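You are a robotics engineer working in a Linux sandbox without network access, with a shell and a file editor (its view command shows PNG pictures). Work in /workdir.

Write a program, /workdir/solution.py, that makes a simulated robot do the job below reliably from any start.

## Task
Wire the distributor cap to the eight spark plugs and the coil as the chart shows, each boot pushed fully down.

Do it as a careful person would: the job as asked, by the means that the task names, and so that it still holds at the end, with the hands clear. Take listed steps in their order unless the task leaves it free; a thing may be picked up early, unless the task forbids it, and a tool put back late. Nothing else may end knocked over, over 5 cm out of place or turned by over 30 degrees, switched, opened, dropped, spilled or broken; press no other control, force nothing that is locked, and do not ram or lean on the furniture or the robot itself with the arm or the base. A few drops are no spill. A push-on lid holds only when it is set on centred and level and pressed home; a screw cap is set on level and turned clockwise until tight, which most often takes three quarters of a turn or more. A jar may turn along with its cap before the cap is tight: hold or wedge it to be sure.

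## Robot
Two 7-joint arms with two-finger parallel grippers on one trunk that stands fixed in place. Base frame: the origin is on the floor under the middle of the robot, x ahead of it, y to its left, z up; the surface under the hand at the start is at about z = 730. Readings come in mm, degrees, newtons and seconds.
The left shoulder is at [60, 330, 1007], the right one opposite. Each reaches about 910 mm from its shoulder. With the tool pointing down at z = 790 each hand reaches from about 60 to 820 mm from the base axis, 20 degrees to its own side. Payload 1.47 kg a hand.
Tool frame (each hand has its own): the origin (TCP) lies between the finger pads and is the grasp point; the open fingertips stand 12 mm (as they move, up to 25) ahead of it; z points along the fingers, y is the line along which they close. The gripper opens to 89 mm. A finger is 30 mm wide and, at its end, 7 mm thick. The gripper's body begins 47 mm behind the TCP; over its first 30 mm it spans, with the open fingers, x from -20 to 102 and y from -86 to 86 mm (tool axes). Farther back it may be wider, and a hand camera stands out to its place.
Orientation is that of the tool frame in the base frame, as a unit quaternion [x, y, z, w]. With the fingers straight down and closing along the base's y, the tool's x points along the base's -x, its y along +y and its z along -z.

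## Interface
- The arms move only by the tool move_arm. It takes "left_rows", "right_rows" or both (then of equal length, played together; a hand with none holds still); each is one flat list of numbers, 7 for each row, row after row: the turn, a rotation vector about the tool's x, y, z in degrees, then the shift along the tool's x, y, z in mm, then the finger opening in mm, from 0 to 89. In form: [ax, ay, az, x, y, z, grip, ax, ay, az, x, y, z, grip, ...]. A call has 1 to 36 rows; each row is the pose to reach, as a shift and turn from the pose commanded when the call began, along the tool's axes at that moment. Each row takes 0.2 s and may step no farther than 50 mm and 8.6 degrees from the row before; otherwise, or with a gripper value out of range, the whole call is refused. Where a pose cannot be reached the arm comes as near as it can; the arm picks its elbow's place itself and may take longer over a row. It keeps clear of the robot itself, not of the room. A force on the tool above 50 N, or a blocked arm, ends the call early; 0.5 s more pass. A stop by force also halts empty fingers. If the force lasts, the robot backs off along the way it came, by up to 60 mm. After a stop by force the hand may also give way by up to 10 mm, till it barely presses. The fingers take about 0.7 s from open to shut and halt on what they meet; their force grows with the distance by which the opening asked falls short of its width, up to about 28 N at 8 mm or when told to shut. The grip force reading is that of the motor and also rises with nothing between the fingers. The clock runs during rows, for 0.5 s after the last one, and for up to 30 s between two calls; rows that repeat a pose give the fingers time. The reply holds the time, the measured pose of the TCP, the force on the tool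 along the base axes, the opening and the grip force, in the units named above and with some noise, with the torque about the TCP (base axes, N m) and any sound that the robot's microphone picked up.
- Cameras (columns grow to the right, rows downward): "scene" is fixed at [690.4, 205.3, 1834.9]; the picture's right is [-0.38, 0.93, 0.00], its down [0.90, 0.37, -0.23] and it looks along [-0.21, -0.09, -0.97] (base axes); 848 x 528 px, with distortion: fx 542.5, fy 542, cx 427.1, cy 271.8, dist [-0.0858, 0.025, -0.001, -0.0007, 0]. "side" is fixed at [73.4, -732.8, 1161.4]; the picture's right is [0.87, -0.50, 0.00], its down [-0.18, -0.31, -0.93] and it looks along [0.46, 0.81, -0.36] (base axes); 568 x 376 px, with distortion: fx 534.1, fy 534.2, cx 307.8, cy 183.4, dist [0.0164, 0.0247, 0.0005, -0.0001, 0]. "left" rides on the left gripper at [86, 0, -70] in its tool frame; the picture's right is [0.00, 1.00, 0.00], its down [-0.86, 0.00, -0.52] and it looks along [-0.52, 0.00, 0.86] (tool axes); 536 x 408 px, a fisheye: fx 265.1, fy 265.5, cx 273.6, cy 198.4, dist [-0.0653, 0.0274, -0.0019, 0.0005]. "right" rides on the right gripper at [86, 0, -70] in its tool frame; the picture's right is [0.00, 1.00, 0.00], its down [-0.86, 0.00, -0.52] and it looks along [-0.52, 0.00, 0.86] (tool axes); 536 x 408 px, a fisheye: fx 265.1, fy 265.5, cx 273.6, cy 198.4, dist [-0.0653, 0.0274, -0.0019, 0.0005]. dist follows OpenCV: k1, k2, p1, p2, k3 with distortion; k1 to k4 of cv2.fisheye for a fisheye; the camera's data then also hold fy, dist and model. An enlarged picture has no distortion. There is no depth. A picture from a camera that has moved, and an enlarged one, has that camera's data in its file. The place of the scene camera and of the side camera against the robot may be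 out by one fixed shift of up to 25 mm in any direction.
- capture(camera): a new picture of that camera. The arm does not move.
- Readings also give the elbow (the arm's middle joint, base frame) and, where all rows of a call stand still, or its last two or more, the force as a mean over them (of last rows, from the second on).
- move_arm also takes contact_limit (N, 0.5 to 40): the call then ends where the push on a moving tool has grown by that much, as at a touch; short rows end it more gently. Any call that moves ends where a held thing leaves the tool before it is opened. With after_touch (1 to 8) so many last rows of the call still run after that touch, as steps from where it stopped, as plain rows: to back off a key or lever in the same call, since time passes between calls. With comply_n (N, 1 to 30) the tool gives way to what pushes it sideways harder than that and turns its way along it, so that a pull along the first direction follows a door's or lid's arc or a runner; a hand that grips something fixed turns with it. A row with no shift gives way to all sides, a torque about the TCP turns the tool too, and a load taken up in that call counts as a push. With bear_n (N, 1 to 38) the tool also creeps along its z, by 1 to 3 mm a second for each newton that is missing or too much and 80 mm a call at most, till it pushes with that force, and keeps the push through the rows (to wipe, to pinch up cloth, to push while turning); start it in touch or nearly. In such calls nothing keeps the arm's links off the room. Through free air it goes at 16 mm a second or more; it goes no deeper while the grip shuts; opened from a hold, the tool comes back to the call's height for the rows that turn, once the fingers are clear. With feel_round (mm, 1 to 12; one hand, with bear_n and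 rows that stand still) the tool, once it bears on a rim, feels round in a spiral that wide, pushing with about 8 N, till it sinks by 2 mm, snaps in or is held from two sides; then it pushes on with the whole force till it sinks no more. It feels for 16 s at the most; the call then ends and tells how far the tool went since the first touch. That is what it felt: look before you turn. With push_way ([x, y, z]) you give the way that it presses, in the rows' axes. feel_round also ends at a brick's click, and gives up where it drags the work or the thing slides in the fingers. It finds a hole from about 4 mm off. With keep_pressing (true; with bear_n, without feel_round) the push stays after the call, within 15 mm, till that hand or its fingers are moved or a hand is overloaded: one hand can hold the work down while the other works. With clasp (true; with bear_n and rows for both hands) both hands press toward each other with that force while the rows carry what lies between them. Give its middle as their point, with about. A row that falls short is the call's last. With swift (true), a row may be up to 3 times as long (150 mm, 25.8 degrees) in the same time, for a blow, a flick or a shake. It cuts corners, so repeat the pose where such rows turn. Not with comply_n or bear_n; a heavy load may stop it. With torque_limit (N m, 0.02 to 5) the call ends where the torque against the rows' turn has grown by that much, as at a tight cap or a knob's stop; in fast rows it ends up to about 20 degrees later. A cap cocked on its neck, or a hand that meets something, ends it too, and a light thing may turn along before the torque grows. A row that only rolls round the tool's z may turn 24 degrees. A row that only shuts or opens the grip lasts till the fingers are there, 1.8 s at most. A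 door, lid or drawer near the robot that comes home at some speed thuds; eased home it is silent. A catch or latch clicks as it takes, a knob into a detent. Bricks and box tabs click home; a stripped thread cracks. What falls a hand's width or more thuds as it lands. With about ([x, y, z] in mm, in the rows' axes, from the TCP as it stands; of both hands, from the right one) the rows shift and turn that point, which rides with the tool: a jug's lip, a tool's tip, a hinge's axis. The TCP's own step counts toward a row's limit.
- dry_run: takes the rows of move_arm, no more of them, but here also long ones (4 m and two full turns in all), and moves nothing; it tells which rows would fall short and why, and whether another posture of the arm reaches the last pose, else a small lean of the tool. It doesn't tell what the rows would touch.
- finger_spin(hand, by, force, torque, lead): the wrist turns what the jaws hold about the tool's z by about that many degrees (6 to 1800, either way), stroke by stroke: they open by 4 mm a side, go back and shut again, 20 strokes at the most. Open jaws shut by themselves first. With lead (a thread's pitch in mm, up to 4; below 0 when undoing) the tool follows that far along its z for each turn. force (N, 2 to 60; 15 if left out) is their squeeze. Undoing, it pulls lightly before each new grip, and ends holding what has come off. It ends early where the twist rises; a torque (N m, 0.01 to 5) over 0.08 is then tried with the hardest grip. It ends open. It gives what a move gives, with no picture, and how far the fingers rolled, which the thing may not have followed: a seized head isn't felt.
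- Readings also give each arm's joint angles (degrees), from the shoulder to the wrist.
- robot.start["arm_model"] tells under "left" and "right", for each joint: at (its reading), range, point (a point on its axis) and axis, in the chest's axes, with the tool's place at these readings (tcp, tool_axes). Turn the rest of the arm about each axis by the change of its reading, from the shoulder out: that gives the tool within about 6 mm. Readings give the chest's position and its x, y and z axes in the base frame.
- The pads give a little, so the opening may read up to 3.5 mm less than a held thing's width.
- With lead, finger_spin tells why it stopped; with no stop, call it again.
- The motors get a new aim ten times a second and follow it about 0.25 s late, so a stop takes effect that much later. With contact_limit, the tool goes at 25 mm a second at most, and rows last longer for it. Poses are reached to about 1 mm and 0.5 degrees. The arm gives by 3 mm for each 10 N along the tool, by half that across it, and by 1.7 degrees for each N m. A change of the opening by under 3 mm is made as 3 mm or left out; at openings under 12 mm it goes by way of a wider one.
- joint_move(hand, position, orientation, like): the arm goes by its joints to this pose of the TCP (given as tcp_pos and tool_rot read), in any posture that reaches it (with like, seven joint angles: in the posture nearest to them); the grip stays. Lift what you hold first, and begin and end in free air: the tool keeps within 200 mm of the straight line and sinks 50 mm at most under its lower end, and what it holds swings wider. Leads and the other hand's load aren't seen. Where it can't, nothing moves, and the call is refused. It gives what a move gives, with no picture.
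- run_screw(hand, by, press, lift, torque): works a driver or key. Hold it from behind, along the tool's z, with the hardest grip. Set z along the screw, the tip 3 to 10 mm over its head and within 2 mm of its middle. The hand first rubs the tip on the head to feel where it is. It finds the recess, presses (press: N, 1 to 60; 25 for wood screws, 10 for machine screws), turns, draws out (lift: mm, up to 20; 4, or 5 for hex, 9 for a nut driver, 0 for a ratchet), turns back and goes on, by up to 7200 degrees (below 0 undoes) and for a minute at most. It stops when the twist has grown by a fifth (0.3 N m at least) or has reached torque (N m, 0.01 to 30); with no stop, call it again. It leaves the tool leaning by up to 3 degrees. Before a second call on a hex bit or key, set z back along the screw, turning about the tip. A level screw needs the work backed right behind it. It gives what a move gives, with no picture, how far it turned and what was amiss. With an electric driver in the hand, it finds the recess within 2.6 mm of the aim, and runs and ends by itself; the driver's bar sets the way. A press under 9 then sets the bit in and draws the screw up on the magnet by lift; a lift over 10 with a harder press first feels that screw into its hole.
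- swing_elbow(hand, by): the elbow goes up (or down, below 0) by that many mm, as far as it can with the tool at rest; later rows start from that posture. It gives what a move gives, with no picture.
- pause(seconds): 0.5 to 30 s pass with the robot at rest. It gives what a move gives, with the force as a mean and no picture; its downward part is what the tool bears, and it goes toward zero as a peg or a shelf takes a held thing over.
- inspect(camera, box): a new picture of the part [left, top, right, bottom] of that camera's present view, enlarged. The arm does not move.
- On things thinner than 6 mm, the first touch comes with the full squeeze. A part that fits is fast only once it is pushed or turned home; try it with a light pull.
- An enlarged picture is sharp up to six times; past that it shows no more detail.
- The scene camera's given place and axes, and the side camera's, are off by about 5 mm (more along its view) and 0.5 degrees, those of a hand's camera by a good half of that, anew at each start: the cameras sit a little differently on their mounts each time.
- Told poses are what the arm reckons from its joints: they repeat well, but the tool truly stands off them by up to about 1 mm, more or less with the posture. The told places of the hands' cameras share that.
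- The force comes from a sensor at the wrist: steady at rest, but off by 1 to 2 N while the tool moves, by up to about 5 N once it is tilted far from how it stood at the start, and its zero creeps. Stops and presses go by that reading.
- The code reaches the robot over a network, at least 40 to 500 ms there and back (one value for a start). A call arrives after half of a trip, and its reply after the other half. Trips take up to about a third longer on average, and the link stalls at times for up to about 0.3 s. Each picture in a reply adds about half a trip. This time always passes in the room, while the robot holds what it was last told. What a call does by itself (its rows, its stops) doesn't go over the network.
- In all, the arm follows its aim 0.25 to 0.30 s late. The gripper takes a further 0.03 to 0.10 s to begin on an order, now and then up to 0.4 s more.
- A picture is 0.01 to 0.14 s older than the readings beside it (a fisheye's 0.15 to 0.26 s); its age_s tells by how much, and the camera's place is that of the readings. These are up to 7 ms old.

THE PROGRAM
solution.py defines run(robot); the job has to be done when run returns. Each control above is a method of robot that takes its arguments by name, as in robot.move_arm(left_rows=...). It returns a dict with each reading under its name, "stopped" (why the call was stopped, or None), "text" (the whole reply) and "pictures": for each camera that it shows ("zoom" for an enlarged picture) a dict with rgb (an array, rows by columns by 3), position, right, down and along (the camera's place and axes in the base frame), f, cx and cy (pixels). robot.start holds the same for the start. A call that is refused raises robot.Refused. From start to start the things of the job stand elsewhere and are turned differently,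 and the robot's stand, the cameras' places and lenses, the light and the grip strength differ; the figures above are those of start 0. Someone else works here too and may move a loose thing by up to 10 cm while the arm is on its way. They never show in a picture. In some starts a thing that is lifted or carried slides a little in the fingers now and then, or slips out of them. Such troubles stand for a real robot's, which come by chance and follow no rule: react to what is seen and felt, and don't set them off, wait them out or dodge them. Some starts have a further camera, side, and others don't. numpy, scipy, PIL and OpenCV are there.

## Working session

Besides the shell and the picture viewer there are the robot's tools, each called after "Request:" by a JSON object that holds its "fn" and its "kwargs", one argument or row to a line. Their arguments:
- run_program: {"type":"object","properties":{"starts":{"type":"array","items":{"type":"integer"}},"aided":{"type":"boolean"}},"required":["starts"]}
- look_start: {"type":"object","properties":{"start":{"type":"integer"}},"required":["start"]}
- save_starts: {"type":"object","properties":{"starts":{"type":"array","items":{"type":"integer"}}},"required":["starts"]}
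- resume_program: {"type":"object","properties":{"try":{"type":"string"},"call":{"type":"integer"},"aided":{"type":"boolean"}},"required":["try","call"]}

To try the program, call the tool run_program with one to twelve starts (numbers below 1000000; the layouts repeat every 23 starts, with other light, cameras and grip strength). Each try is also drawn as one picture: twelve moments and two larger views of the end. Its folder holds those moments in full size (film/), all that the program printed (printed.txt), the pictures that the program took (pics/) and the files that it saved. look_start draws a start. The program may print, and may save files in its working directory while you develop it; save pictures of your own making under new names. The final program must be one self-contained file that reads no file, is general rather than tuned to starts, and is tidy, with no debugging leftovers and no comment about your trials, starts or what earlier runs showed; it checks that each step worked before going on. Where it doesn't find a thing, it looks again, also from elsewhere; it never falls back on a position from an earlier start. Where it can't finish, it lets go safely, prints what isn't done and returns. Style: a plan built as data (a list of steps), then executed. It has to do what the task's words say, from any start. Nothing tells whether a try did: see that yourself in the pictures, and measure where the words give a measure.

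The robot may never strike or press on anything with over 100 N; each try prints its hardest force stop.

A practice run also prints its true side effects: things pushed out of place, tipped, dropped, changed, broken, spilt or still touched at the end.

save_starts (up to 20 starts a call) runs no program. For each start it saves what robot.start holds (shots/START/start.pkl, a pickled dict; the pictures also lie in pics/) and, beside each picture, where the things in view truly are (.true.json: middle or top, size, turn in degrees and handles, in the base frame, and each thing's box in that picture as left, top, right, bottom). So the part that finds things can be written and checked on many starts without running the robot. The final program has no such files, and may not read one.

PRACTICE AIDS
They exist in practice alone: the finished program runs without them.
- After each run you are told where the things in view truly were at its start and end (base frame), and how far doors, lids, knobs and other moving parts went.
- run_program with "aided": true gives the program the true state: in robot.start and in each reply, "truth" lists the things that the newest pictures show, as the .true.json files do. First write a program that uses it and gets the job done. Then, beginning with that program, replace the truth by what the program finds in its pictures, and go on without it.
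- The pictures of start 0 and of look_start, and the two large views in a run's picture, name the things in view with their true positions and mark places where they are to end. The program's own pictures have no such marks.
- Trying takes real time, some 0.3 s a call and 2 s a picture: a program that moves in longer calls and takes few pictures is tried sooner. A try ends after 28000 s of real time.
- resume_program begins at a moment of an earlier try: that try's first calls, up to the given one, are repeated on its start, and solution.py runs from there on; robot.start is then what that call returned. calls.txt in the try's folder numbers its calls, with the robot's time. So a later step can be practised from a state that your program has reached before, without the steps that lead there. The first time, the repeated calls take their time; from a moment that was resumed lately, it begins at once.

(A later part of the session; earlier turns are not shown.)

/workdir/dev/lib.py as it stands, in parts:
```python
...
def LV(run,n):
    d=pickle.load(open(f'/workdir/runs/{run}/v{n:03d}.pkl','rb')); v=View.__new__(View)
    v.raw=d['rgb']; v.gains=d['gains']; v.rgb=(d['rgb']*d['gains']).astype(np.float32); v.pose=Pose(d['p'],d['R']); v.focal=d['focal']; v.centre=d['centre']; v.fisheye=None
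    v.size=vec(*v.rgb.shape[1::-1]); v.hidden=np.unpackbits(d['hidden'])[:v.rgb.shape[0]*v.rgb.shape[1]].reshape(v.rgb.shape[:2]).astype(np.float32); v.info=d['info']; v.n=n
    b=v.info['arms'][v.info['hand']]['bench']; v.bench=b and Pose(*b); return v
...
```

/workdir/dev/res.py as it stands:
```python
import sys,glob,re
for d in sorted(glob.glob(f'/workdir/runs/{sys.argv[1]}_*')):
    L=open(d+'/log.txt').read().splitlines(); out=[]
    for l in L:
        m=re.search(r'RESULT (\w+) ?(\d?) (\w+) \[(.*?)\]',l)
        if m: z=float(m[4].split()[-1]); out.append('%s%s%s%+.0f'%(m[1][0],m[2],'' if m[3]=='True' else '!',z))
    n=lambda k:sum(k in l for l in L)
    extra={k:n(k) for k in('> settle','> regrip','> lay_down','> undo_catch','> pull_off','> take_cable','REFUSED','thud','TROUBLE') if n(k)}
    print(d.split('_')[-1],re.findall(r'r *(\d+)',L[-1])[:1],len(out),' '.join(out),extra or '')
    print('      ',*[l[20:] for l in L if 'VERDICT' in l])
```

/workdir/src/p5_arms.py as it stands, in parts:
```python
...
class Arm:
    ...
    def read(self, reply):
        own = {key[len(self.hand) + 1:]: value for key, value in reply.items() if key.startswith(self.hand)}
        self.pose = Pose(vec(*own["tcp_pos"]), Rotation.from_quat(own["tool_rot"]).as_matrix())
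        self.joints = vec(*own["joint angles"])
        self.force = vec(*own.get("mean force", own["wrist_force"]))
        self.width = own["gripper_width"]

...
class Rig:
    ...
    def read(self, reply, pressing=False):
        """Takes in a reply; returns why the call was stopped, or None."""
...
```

Request:
{"fn": "run_program", "kwargs": {
  "starts": [1,2,5,14,15,16,17,18,19,20,21,22],
  "aided": true
}}

```text
start 1: the program ran to its end; ended at 1381 s after 813 calls; force stops 0; side effects: none; picture: runs/015_start1/film.png
truly, at the start (base frame, mm): red plug lead middle [563.0, 257.0, 735.0]; long grey boot middle [404.0, 265.0, 739.0], turned -93.0 degrees; short black boot middle [713.0, 249.0, 741.0], turned -93.0 degrees; red plug lead middle [506.0, -186.0, 735.0]; long grey boot middle [349.0, -160.0, 740.0], turned -101.0 degrees; short black boot middle [655.0, -194.0, 741.0], turned -88.0 degrees; red plug lead middle [631.0, 314.0, 735.0]; long grey boot middle [475.0, 284.0, 739.0], turned -79.0 degrees; short black boot middle [778.0, 342.0, 741.0], turned -79.0 degrees; red plug lead middle [490.0, -182.0, 742.0]; long grey boot middle [357.0, -119.0, 741.0], turned -138.0 degrees; short black boot middle [631.0, -159.0, 742.0], turned -68.0 degrees; red plug lead middle [566.0, 355.0, 735.0]; long grey boot middle [407.0, 358.0, 739.0], turned -91.0 degrees; short black boot middle [716.0, 352.0, 741.0], turned -91.0 degrees; red plug lead middle [552.0, -282.0, 735.0]
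truly, at the end (base frame, mm): red plug lead middle [546.0, 68.0, 892.0]; long grey boot middle [597.0, 147.0, 819.0], turned 176.0 degrees; short black boot middle [484.0, -7.0, 829.0], turned -178.0 degrees; red plug lead middle [452.0, -23.0, 906.0]; long grey boot middle [446.0, -76.0, 819.0], turned 14.0 degrees; short black boot middle [459.0, 21.0, 829.0], turned 12.0 degrees; red plug lead middle [460.0, 102.0, 906.0]; long grey boot middle [459.0, 155.0, 819.0], turned 175.0 degrees; short black boot middle [461.0, 58.0, 829.0], turned -178.0 degrees; red plug lead middle [539.0, -1.0, 893.0]; long grey boot middle [584.0, -84.0, 819.0], turned -31.0 degrees; short black boot middle [489.0, 83.0, 829.0], turned 14.0 degrees; red plug lead middle [550.0, 64.0, 894.0]; long grey boot middle [551.0, 150.0, 819.0], turned 177.0 degrees; short black boot middle [521.0, -9.0, 829.0], turned -177.0 degrees; red plug lead middle [521.0, 0.0, 895.0]
All nine leads are fitted.

start 2: the program ran to its end; ended at 1705 s after 906 calls; force stops 0; side effects: none; picture: runs/015_start2/film.png
truly, at the start (base frame, mm): red plug lead middle [564.0, 188.0, 770.0]; long grey boot middle [422.0, 166.0, 784.0], turned -104.0 degrees; short black boot middle [663.0, 286.0, 743.0], turned -36.0 degrees; red plug lead middle [613.0, -273.0, 746.0]; long grey boot middle [466.0, -220.0, 739.0], turned 68.0 degrees; short black boot middle [759.0, -279.0, 743.0], turned 84.0 degrees; red plug lead middle [473.0, 160.0, 785.0]; long grey boot middle [328.0, 184.0, 752.0], turned -122.0 degrees; short black boot middle [613.0, 157.0, 750.0], turned -74.0 degrees; red plug lead middle [540.0, -229.0, 735.0]; long grey boot middle [386.0, -256.0, 739.0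], turned -88.0 degrees; short black boot middle [676.0, -168.0, 741.0], turned -58.0 degrees; red plug lead middle [461.0, 283.0, 735.0]; long grey boot middle [307.0, 242.0, 739.0], turned -75.0 degrees; short black boot middle [606.0, 322.0, 741.0], turned -75.0 degrees; red plug lead middle [507.0, -306.0, 736.0]
truly, at the end (base frame, mm): red plug lead middle [382.0, 77.0, 881.0]; long grey boot middle [401.0, 125.0, 819.0], turned -102.0 degrees; short black boot middle [419.0, 30.0, 829.0], turned 6.0 degrees; red plug lead middle [533.0, -31.0, 897.0]; long grey boot middle [518.0, -95.0, 819.0], turned -95.0 degrees; short black boot middle [513.0, 3.0, 829.0], turned 91.0 degrees; red plug lead middle [475.0, 78.0, 904.0]; long grey boot middle [447.0, 131.0, 819.0], turned 156.0 degrees; short black boot middle [509.0, 40.0, 829.0], turned -162.0 degrees; red plug lead middle [425.0, -51.0, 906.0]; long grey boot middle [427.0, -105.0, 819.0], turned 23.0 degrees; short black boot middle [423.0, -7.0, 830.0], turned 20.0 degrees; red plug lead middle [505.0, 51.0, 891.0]; long grey boot middle [538.0, 140.0, 819.0], turned -178.0 degrees; short black boot middle [452.0, -31.0, 829.0], turned -168.0 degrees; red plug lead middle [490.0, -18.0, 894.0]
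catch: the right fingers closed to 0 mm
catch: the right fingers closed to 0 mm
catch: the right fingers closed to 0 mm
catch: the boot for tower 1 sits 5 mm off in the fingers
All nine leads are fitted.

start 5: the program ran to its end; ended at 1552 s after 908 calls; force stops 1, the hardest at 50 N; side effects: none; picture: runs/015_start5/film.png
truly, at the start (base frame, mm): red plug lead middle [540.0, 365.0, 735.0]; long grey boot middle [383.0, 343.0, 739.0], turned -82.0 degrees; short black boot middle [689.0, 385.0, 741.0], turned -82.0 degrees; red plug lead middle [593.0, -33.0, 735.0]; long grey boot middle [435.0, -21.0, 739.0], turned -94.0 degrees; short black boot middle [743.0, -45.0, 741.0], turned -94.0 degrees; red plug lead middle [482.0, 416.0, 735.0]; long grey boot middle [324.0, 408.0, 739.0], turned -87.0 degrees; short black boot middle [633.0, 424.0, 741.0], turned -87.0 degrees; red plug lead middle [612.0, -111.0, 735.0]; long grey boot middle [455.0, -89.0, 739.0], turned -96.0 degrees; short black boot middle [758.0, -146.0, 741.0], turned -108.0 degrees; red plug lead middle [568.0, 510.0, 735.0]; long grey boot middle [410.0, 493.0, 739.0], turned -84.0 degrees; short black boot middle [717.0, 527.0, 741.0], turned -84.0 degrees; red plug lead middle [567.0, -138.0, 735.0]
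truly, at the end (base frame, mm): red plug lead middle [432.0, 230.0, 906.0]; long grey boot middle [426.0, 280.0, 819.0], turned -179.0 degrees; short black boot middle [438.0, 183.0, 829.0], turned -176.0 degrees; red plug lead middle [440.0, 102.0, 906.0]; long grey boot middle [438.0, 48.0, 819.0], turned 15.0 degrees; short black boot middle [440.0, 145.0, 829.0], turned 21.0 degrees; red plug lead middle [526.0, 198.0, 893.0]; long grey boot middle [518.0, 284.0, 819.0], turned -179.0 degrees; short black boot middle [505.0, 122.0, 829.0], turned -171.0 degrees; red plug lead middle [505.0, 132.0, 893.0]; long grey boot middle [484.0, 50.0, 819.0], turned 0.0 degrees; short black boot middle [500.0, 213.0, 829.0], turned -3.0 degrees; red plug lead middle [522.0, 202.0, 892.0]; long grey boot middle [564.0, 286.0, 819.0], turned -179.0 degrees; short black boot middle [468.0, 120.0, 829.0], turned -171.0 degrees; red plug lead middle [521.0, 132.0, 893.0]
pick: the right fingers met something on their way
pick: the right arm finds no free way
pick: the right arm finds no free way
All nine leads are fitted.

start 14: the program ran to its end; ended at 1718 s after 991 calls; force stops 0; side effects: none; picture: runs/015_start14/film.png
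truly, at the start (base frame, mm): red plug lead middle [490.0, 170.0, 735.0]; long grey boot middle [332.0, 160.0, 739.0], turned -86.0 degrees; short black boot middle [640.0, 180.0, 741.0], turned -86.0 degrees; red plug lead middle [516.0, -207.0, 735.0]; long grey boot middle [357.0, -206.0, 739.0], turned -90.0 degrees; short black boot middle [666.0, -208.0, 741.0], turned -90.0 degrees; red plug lead middle [478.0, 253.0, 735.0]; long grey boot middle [319.0, 256.0, 739.0], turned -91.0 degrees; short black boot middle [628.0, 250.0, 741.0], turned -91.0 degrees; red plug lead middle [487.0, -269.0, 735.0]; long grey boot middle [329.0, -274.0, 739.0], turned -88.0 degrees; short black boot middle [638.0, -264.0, 741.0], turned -88.0 degrees; red plug lead middle [462.0, 294.0, 735.0]; long grey boot middle [303.0, 292.0, 739.0], turned -90.0 degrees; short black boot middle [612.0, 295.0, 741.0], turned -90.0 degrees; red plug lead middle [581.0, -376.0, 735.0]
truly, at the end (base frame, mm): red plug lead middle [404.0, 41.0, 906.0]; long grey boot middle [402.0, 95.0, 819.0], turned 159.0 degrees; short black boot middle [414.0, -1.0, 829.0], turned -163.0 degrees; red plug lead middle [394.0, -90.0, 900.0]; long grey boot middle [415.0, -136.0, 819.0], turned 33.0 degrees; short black boot middle [416.0, -39.0, 830.0], turned 14.0 degrees; red plug lead middle [502.0, 18.0, 892.0]; long grey boot middle [494.0, 101.0, 819.0], turned -177.0 degrees; short black boot middle [482.0, -62.0, 829.0], turned -172.0 degrees; red plug lead middle [483.0, -53.0, 894.0]; long grey boot middle [461.0, -134.0, 819.0], turned 2.0 degrees; short black boot middle [478.0, 29.0, 830.0], turned -3.0 degrees; red plug lead middle [503.0, 16.0, 892.0]; long grey boot middle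 [540.0, 103.0, 819.0], turned -180.0 degrees; short black boot middle [445.0, -63.0, 830.0], turned -171.0 degrees; red plug lead middle [499.0, -52.0, 894.0]
pick: no yellow lead lies within reach
pick: no yellow lead lies within reach
pick: the left fingers met something on their way
pick: the left fingers met something on their way
pick: the right fingers met something on their way
pick: the right fingers met something on their way
pick: the right fingers met something on their way
All nine leads are fitted.

start 15: the program ran to its end; ended at 1885 s after 1060 calls; force stops 0; side effects: none; picture: runs/015_start15/film.png
truly, at the start (base frame, mm): red plug lead middle [630.0, 216.0, 736.0]; long grey boot middle [474.0, 196.0, 740.0], turned -76.0 degrees; short black boot middle [778.0, 201.0, 741.0], turned -103.0 degrees; red plug lead middle [504.0, -192.0, 735.0]; long grey boot middle [346.0, -179.0, 739.0], turned -95.0 degrees; short black boot middle [654.0, -205.0, 741.0], turned -95.0 degrees; red plug lead middle [513.0, 207.0, 735.0]; long grey boot middle [361.0, 252.0, 739.0], turned -105.0 degrees; short black boot middle [659.0, 169.0, 741.0], turned -101.0 degrees; red plug lead middle [560.0, -297.0, 735.0]; long grey boot middle [404.0, -271.0, 739.0], turned -99.0 degrees; short black boot middle [709.0, -322.0, 741.0], turned -100.0 degrees; red plug lead middle [668.0, 331.0, 735.0]; long grey boot middle [510.0, 319.0, 739.0], turned -86.0 degrees; short black boot middle [818.0, 343.0, 741.0], turned -86.0 degrees; red plug lead middle [541.0, -399.0, 735.0]
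truly, at the end (base frame, mm): red plug lead middle [534.0, 23.0, 896.0]; long grey boot middle [538.0, 109.0, 819.0], turned 177.0 degrees; short black boot middle [507.0, -50.0, 830.0], turned -179.0 degrees; red plug lead middle [522.0, -43.0, 893.0]; long grey boot middle [568.0, -125.0, 819.0], turned -3.0 degrees; short black boot middle [475.0, 42.0, 829.0], turned -9.0 degrees; red plug lead middle [530.0, 28.0, 893.0]; long grey boot middle [583.0, 106.0, 819.0], turned 175.0 degrees; short black boot middle [469.0, -48.0, 830.0], turned -179.0 degrees; red plug lead middle [435.0, -63.0, 906.0]; long grey boot middle [431.0, -116.0, 819.0], turned 16.0 degrees; short black boot middle [444.0, -20.0, 829.0], turned 10.0 degrees; red plug lead middle [450.0, 62.0, 906.0]; long grey boot middle [446.0, 115.0, 819.0], turned 175.0 degrees; short black boot middle [447.0, 18.0, 830.0], turned -179.0 degrees; red plug lead middle [505.0, -41.0, 894.0]
pick: no yellow lead lies within reach
pick: no yellow lead lies within reach
pick: no yellow lead lies within reach
pick: no yellow lead lies within reach
pick: no yellow lead lies within reach
pick: no yellow lead lies within reach
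pick: no yellow lead lies within reach
All nine leads are fitted.

start 16: the program ran to its end; ended at 1256 s after 857 calls; force stops 0; side effects: none; picture: runs/015_start16/film.png
truly, at the start (base frame, mm): red plug lead middle [590.0, 198.0, 735.0]; long grey boot middle [433.0, 214.0, 739.0], turned -96.0 degrees; short black boot middle [740.0, 182.0, 741.0], turned -96.0 degrees; red plug lead middle [520.0, -196.0, 735.0]; long grey boot middle [362.0, -197.0, 739.0], turned -90.0 degrees; short black boot middle [671.0, -194.0, 741.0], turned -90.0 degrees; red plug lead middle [672.0, 326.0, 738.0]; long grey boot middle [525.0, 267.0, 740.0], turned 113.0 degrees; short black boot middle [815.0, 373.0, 743.0], turned 102.0 degrees; red plug lead middle [532.0, -267.0, 735.0]; long grey boot middle [374.0, -247.0, 739.0], turned -97.0 degrees; short black boot middle [681.0, -286.0, 741.0], turned -97.0 degrees; red plug lead middle [652.0, 288.0, 735.0]; long grey boot middle [501.0, 337.0, 739.0], turned -106.0 degrees; short black boot middle [796.0, 243.0, 741.0], turned -104.0 degrees; red plug lead middle [476.0, -307.0, 735.0]
truly, at the end (base frame, mm): red plug lead middle [555.0, 36.0, 892.0]; long grey boot middle [612.0, 112.0, 819.0], turned 168.0 degrees; short black boot middle [485.0, -32.0, 829.0], turned 176.0 degrees; red plug lead middle [451.0, -44.0, 906.0]; long grey boot middle [441.0, -97.0, 819.0], turned 9.0 degrees; short black boot middle [462.0, -2.0, 829.0], turned 8.0 degrees; red plug lead middle [555.0, 35.0, 892.0]; long grey boot middle [567.0, 119.0, 819.0], turned -41.0 degrees; short black boot middle [522.0, -37.0, 829.0], turned 38.0 degrees; red plug lead middle [524.0, -28.0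, 894.0]; long grey boot middle [487.0, -104.0, 819.0], turned -9.0 degrees; short black boot middle [535.0, 52.0, 829.0], turned -15.0 degrees; red plug lead middle [471.0, 80.0, 906.0]; long grey boot middle [476.0, 133.0, 819.0], turned 170.0 degrees; short black boot middle [468.0, 35.0, 829.0], turned 177.0 degrees; red plug lead middle [560.0, -51.0, 898.0]
pick: no yellow lead lies within reach
All nine leads are fitted.

start 17: the program ran to its end; ended at 1409 s after 861 calls; force stops 0; side effects: none; picture: runs/015_start17/film.png
truly, at the start (base frame, mm): red plug lead middle [605.0, 298.0, 735.0]; long grey boot middle [449.0, 328.0, 739.0], turned -101.0 degrees; short black boot middle [753.0, 271.0, 741.0], turned -101.0 degrees; red plug lead middle [526.0, -102.0, 735.0]; long grey boot middle [374.0, -55.0, 739.0], turned -107.0 degrees; short black boot middle [669.0, -147.0, 741.0], turned -107.0 degrees; red plug lead middle [667.0, 365.0, 735.0]; long grey boot middle [515.0, 411.0, 739.0], turned -107.0 degrees; short black boot middle [811.0, 321.0, 741.0], turned -107.0 degrees; red plug lead middle [521.0, -159.0, 735.0]; long grey boot middle [368.0, -115.0, 739.0], turned -106.0 degrees; short black boot middle [665.0, -201.0, 741.0], turned -106.0 degrees; red plug lead middle [630.0, 422.0, 735.0]; long grey boot middle [479.0, 473.0, 739.0], turned -109.0 degrees; short black boot middle [772.0, 373.0, 741.0], turned -109.0 degrees; red plug lead middle [534.0, -223.0, 735.0]
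truly, at the end (base frame, mm): red plug lead middle [499.0, 185.0, 906.0]; long grey boot middle [506.0, 239.0, 819.0], turned 164.0 degrees; short black boot middle [488.0, 143.0, 830.0], turned 171.0 degrees; red plug lead middle [466.0, 65.0, 906.0]; long grey boot middle [447.0, 15.0, 819.0], turned -5.0 degrees; short black boot middle [478.0, 107.0, 829.0], turned -1.0 degrees; red plug lead middle [577.0, 135.0, 892.0]; long grey boot middle [595.0, 216.0, 819.0], turned 163.0 degrees; short black boot middle [533.0, 65.0, 829.0], turned 170.0 degrees; red plug lead middle [572.0, 47.0, 897.0]; long grey boot middle [536.0, -8.0, 819.0], turned -16.0 degrees; short black boot middle [566.0, 84.0, 829.0], turned -20.0 degrees; red plug lead middle [561.0, 171.0, 905.0]; long grey boot middle [550.0, 228.0, 819.0], turned 163.0 degrees; short black boot middle [575.0, 120.0, 829.0], turned 153.0 degrees; red plug lead middle [536.0, 74.0, 893.0]
leave: the right arm did not arrive: it fell short
All nine leads are fitted.

start 18: the program ran to its end; ended at 1567 s after 883 calls; force stops 0; side effects: none; picture: runs/015_start18/film.png
truly, at the start (base frame, mm): red plug lead middle [622.0, 255.0, 735.0]; long grey boot middle [469.0, 298.0, 739.0], turned -106.0 degrees; short black boot middle [766.0, 214.0, 741.0], turned -106.0 degrees; red plug lead middle [536.0, -125.0, 735.0]; long grey boot middle [379.0, -100.0, 739.0], turned -99.0 degrees; short black boot middle [684.0, -150.0, 741.0], turned -99.0 degrees; red plug lead middle [555.0, 343.0, 735.0]; long grey boot middle [397.0, 360.0, 739.0], turned -96.0 degrees; short black boot middle [705.0, 327.0, 741.0], turned -96.0 degrees; red plug lead middle [513.0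, -203.0, 735.0]; long grey boot middle [357.0, -177.0, 739.0], turned -100.0 degrees; short black boot middle [661.0, -228.0, 741.0], turned -100.0 degrees; red plug lead middle [592.0, 392.0, 735.0]; long grey boot middle [434.0, 409.0, 739.0], turned -96.0 degrees; short black boot middle [741.0, 375.0, 741.0], turned -96.0 degrees; red plug lead middle [529.0, -260.0, 735.0]
truly, at the end (base frame, mm): red plug lead middle [473.0, 135.0, 906.0]; long grey boot middle [474.0, 189.0, 819.0], turned 173.0 degrees; short black boot middle [471.0, 92.0, 829.0], turned 179.0 degrees; red plug lead middle [464.0, 11.0, 906.0]; long grey boot middle [451.0, -41.0, 819.0], turned -9.0 degrees; short black boot middle [467.0, 54.0, 829.0], turned 10.0 degrees; red plug lead middle [537.0, 129.0, 904.0]; long grey boot middle [520.0, 185.0, 819.0], turned 174.0 degrees; short black boot middle [561.0, 82.0, 829.0], turned 160.0 degrees; red plug lead middle [530.0, 30.0, 894.0]; long grey boot middle [497.0, -46.0, 819.0], turned -6.0 degrees; short black boot middle [537.0, 112.0, 829.0], turned -12.0 degrees; red plug lead middle [560.0, 99.0, 893.0]; long grey boot middle [565.0, 180.0, 819.0], turned 175.0 degrees; short black boot middle [528.0, 22.0, 829.0], turned 179.0 degrees; red plug lead middle [568.0, 10.0, 898.0]
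pick: no yellow lead lies within reach
fit: the boot does not snap home on plug 7
All nine leads are fitted.

start 19: the program ran to its end; ended at 1501 s after 996 calls; force stops 0; side effects: none; picture: runs/015_start19/film.png
truly, at the start (base frame, mm): red plug lead middle [509.0, 249.0, 735.0]; long grey boot middle [356.0, 209.0, 739.0], turned -75.0 degrees; short black boot middle [655.0, 287.0, 741.0], turned -75.0 degrees; red plug lead middle [641.0, -140.0, 735.0]; long grey boot middle [483.0, -159.0, 739.0], turned -83.0 degrees; short black boot middle [790.0, -121.0, 741.0], turned -83.0 degrees; red plug lead middle [470.0, 303.0, 735.0]; long grey boot middle [320.0, 250.0, 739.0], turned -71.0 degrees; short black boot middle [612.0, 352.0, 741.0], turned -71.0 degrees; red plug lead middle [598.0, -192.0, 735.0]; long grey boot middle [445.0, -235.0, 739.0], turned -74.0 degrees; short black boot middle [742.0, -151.0, 741.0], turned -74.0 degrees; red plug lead middle [548.0, 386.0, 735.0]; long grey boot middle [400.0, 330.0, 739.0], turned -63.0 degrees; short black boot middle [695.0, 415.0, 741.0], turned -83.0 degrees; red plug lead middle [742.0, -261.0, 735.0]
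truly, at the end (base frame, mm): red plug lead middle [554.0, 86.0, 893.0]; long grey boot middle [581.0, 177.0, 819.0], turned -168.0 degrees; short black boot middle [521.0, -5.0, 829.0], turned -161.0 degrees; red plug lead middle [569.0, 16.0, 893.0]; long grey boot middle [640.0, -47.0, 819.0], turned 6.0 degrees; short black boot middle [498.0, 82.0, 829.0], turned 18.0 degrees; red plug lead middle [556.0, 82.0, 896.0]; long grey boot middle [537.0, 166.0, 819.0], turned -167.0 degrees; short black boot middle [557.0, 4.0, 829.0], turned -160.0 degrees; red plug lead middle [598.0, 7.0, 898.0]; long grey boot middle [596.0, -59.0, 819.0], turned 13.0 degrees; short black boot middle [576.0, 37.0, 829.0], turned 9.0 degrees; red plug lead middle [465.0, 91.0, 906.0]; long grey boot middle [448.0, 142.0, 819.0], turned -169.0 degrees; short black boot middle [479.0, 50.0, 829.0], turned -158.0 degrees; red plug lead middle [520.0, -24.0, 896.0]
pick: the right fingers met something on their way
pick: the right fingers met something on their way
pick: the right fingers met something on their way
pick: the right fingers met something on their way
pick: no red lead lies within reach
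All nine leads are fitted.

start 20: the program ran to its end; ended at 1444 s after 902 calls; force stops 1, the hardest at 52 N; side effects: none; picture: runs/015_start20/film.png
truly, at the start (base frame, mm): red plug lead middle [559.0, 246.0, 735.0]; long grey boot middle [402.0, 273.0, 739.0], turned -100.0 degrees; short black boot middle [707.0, 220.0, 741.0], turned -100.0 degrees; red plug lead middle [494.0, -162.0, 735.0]; long grey boot middle [344.0, -117.0, 739.0], turned -115.0 degrees; short black boot middle [643.0, -179.0, 741.0], turned -93.0 degrees; red plug lead middle [565.0, 321.0, 735.0]; long grey boot middle [406.0, 329.0, 739.0], turned -93.0 degrees; short black boot middle [715.0, 313.0, 741.0], turned -93.0 degrees; red plug lead middle [472.0, -196.0, 735.0]; long grey boot middle [313.0, -192.0, 739.0], turned -91.0 degrees; short black boot middle [622.0, -200.0, 741.0], turned -93.0 degrees; red plug lead middle [652.0, 380.0, 735.0]; long grey boot middle [493.0, 381.0, 739.0], turned -90.0 degrees; short black boot middle [802.0, 379.0, 741.0], turned -90.0 degrees; red plug lead middle [568.0, -233.0, 735.0]
truly, at the end (base frame, mm): red plug lead middle [439.0, 140.0, 906.0]; long grey boot middle [444.0, 192.0, 819.0], turned 169.0 degrees; short black boot middle [436.0, 95.0, 829.0], turned 175.0 degrees; red plug lead middle [507.0, 28.0, 893.0]; long grey boot middle [546.0, -58.0, 819.0], turned -12.0 degrees; short black boot middle [467.0, 117.0, 829.0], turned -14.0 degrees; red plug lead middle [524.0, 93.0, 894.0]; long grey boot middle [535.0, 178.0, 819.0], turned 169.0 degrees; short black boot middle [490.0, 22.0, 829.0], turned 177.0 degrees; red plug lead middle [490.0, 32.0, 894.0]; long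 grey boot middle [455.0, -44.0, 819.0], turned -12.0 degrees; short black boot middle [504.0, 111.0, 829.0], turned -16.0 degrees; red plug lead middle [522.0, 97.0, 892.0]; long grey boot middle [581.0, 171.0, 819.0], turned 169.0 degrees; short black boot middle [453.0, 28.0, 829.0], turned 177.0 degrees; red plug lead middle [419.0, 15.0, 906.0]
pick: no yellow lead lies within reach
fit_inner: the boot does not snap home on tower 8
pick: the left fingers met something on their way
All nine leads are fitted.

start 21: the program ran to its end; ended at 1122 s after 763 calls; force stops 0; side effects: none; picture: runs/015_start21/film.png
truly, at the start (base frame, mm): red plug lead middle [494.0, 241.0, 735.0]; long grey boot middle [336.0, 234.0, 739.0], turned -87.0 degrees; short black boot middle [645.0, 248.0, 741.0], turned -87.0 degrees; red plug lead middle [626.0, -165.0, 735.0]; long grey boot middle [467.0, -172.0, 739.0], turned -87.0 degrees; short black boot middle [776.0, -159.0, 741.0], turned -87.0 degrees; red plug lead middle [484.0, 294.0, 735.0]; long grey boot middle [326.0, 283.0, 739.0], turned -86.0 degrees; short black boot middle [634.0, 304.0, 741.0], turned -86.0 degrees; red plug lead middle [532.0, -216.0, 735.0]; long grey boot middle [376.0, -243.0, 739.0], turned -81.0 degrees; short black boot middle [680.0, -192.0, 741.0], turned -81.0 degrees; red plug lead middle [501.0, 365.0, 735.0]; long grey boot middle [344.0, 339.0, 739.0], turned -81.0 degrees; short black boot middle [649.0, 389.0, 741.0], turned -81.0 degrees; red plug lead middle [632.0, -293.0, 735.0]
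truly, at the end (base frame, mm): red plug lead middle [429.0, 95.0, 906.0]; long grey boot middle [420.0, 148.0, 819.0], turned -175.0 degrees; short black boot middle [437.0, 52.0, 829.0], turned -167.0 degrees; red plug lead middle [444.0, -28.0, 906.0]; long grey boot middle [445.0, -82.0, 819.0], turned 14.0 degrees; short black boot middle [442.0, 15.0, 829.0], turned 22.0 degrees; red plug lead middle [519.0, 77.0, 892.0]; long grey boot middle [557.0, 163.0, 819.0], turned -176.0 degrees; short black boot middle [471.0, -9.0, 829.0], turned -169.0 degrees; red plug lead middle [505.0, 5.0, 894.0]; long grey boot middle [491.0, -78.0, 819.0], turned 4.0 degrees; short black boot middle [498.0, 86.0, 829.0], turned 2.0 degrees; red plug lead middle [523.0, 72.0, 894.0]; long grey boot middle [512.0, 158.0, 819.0], turned -176.0 degrees; short black boot middle [508.0, -5.0, 829.0], turned -168.0 degrees; red plug lead middle [522.0, 5.0, 893.0]
All nine leads are fitted.

start 22: the program ran to its end; ended at 1388 s after 900 calls; force stops 1, the hardest at 50 N; side effects: none; picture: runs/015_start22/film.png
truly, at the start (base frame, mm): red plug lead middle [533.0, 256.0, 735.0]; long grey boot middle [375.0, 242.0, 739.0], turned -85.0 degrees; short black boot middle [683.0, 269.0, 741.0], turned -85.0 degrees; red plug lead middle [577.0, -139.0, 735.0]; long grey boot middle [419.0, -148.0, 739.0], turned -87.0 degrees; short black boot middle [727.0, -131.0, 741.0], turned -87.0 degrees; red plug lead middle [579.0, 324.0, 735.0]; long grey boot middle [423.0, 295.0, 739.0], turned -79.0 degrees; short black boot middle [727.0, 352.0, 741.0], turned -79.0 degrees; red plug lead middle [666.0, -203.0, 735.0]; long grey boot middle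 [507.0, -196.0, 739.0], turned -93.0 degrees; short black boot middle [816.0, -210.0, 741.0], turned -93.0 degrees; red plug lead middle [582.0, 438.0, 735.0]; long grey boot middle [442.0, 364.0, 739.0], turned -62.0 degrees; short black boot middle [713.0, 512.0, 741.0], turned -59.0 degrees; red plug lead middle [682.0, -257.0, 735.0]
truly, at the end (base frame, mm): red plug lead middle [570.0, 101.0, 896.0]; long grey boot middle [559.0, 184.0, 819.0], turned -175.0 degrees; short black boot middle [561.0, 21.0, 829.0], turned -167.0 degrees; red plug lead middle [558.0, 31.0, 894.0]; long grey boot middle [546.0, -53.0, 819.0], turned 7.0 degrees; short black boot middle [548.0, 111.0, 829.0], turned 1.0 degrees; red plug lead middle [565.0, 106.0, 893.0]; long grey boot middle [605.0, 190.0, 819.0], turned -174.0 degrees; short black boot middle [524.0, 16.0, 829.0], turned -166.0 degrees; red plug lead middle [494.0, -6.0, 906.0]; long grey boot middle [501.0, -59.0, 819.0], turned 28.0 degrees; short black boot middle [494.0, 38.0, 829.0], turned 23.0 degrees; red plug lead middle [481.0, 118.0, 906.0]; long grey boot middle [468.0, 170.0, 819.0], turned -175.0 degrees; short black boot middle [489.0, 75.0, 830.0], turned -165.0 degrees; red plug lead middle [574.0, 31.0, 893.0]
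pick: no yellow lead lies within reach
pick: no yellow lead lies within reach
pick: the right fingers met something on their way
All nine leads are fitted.
```

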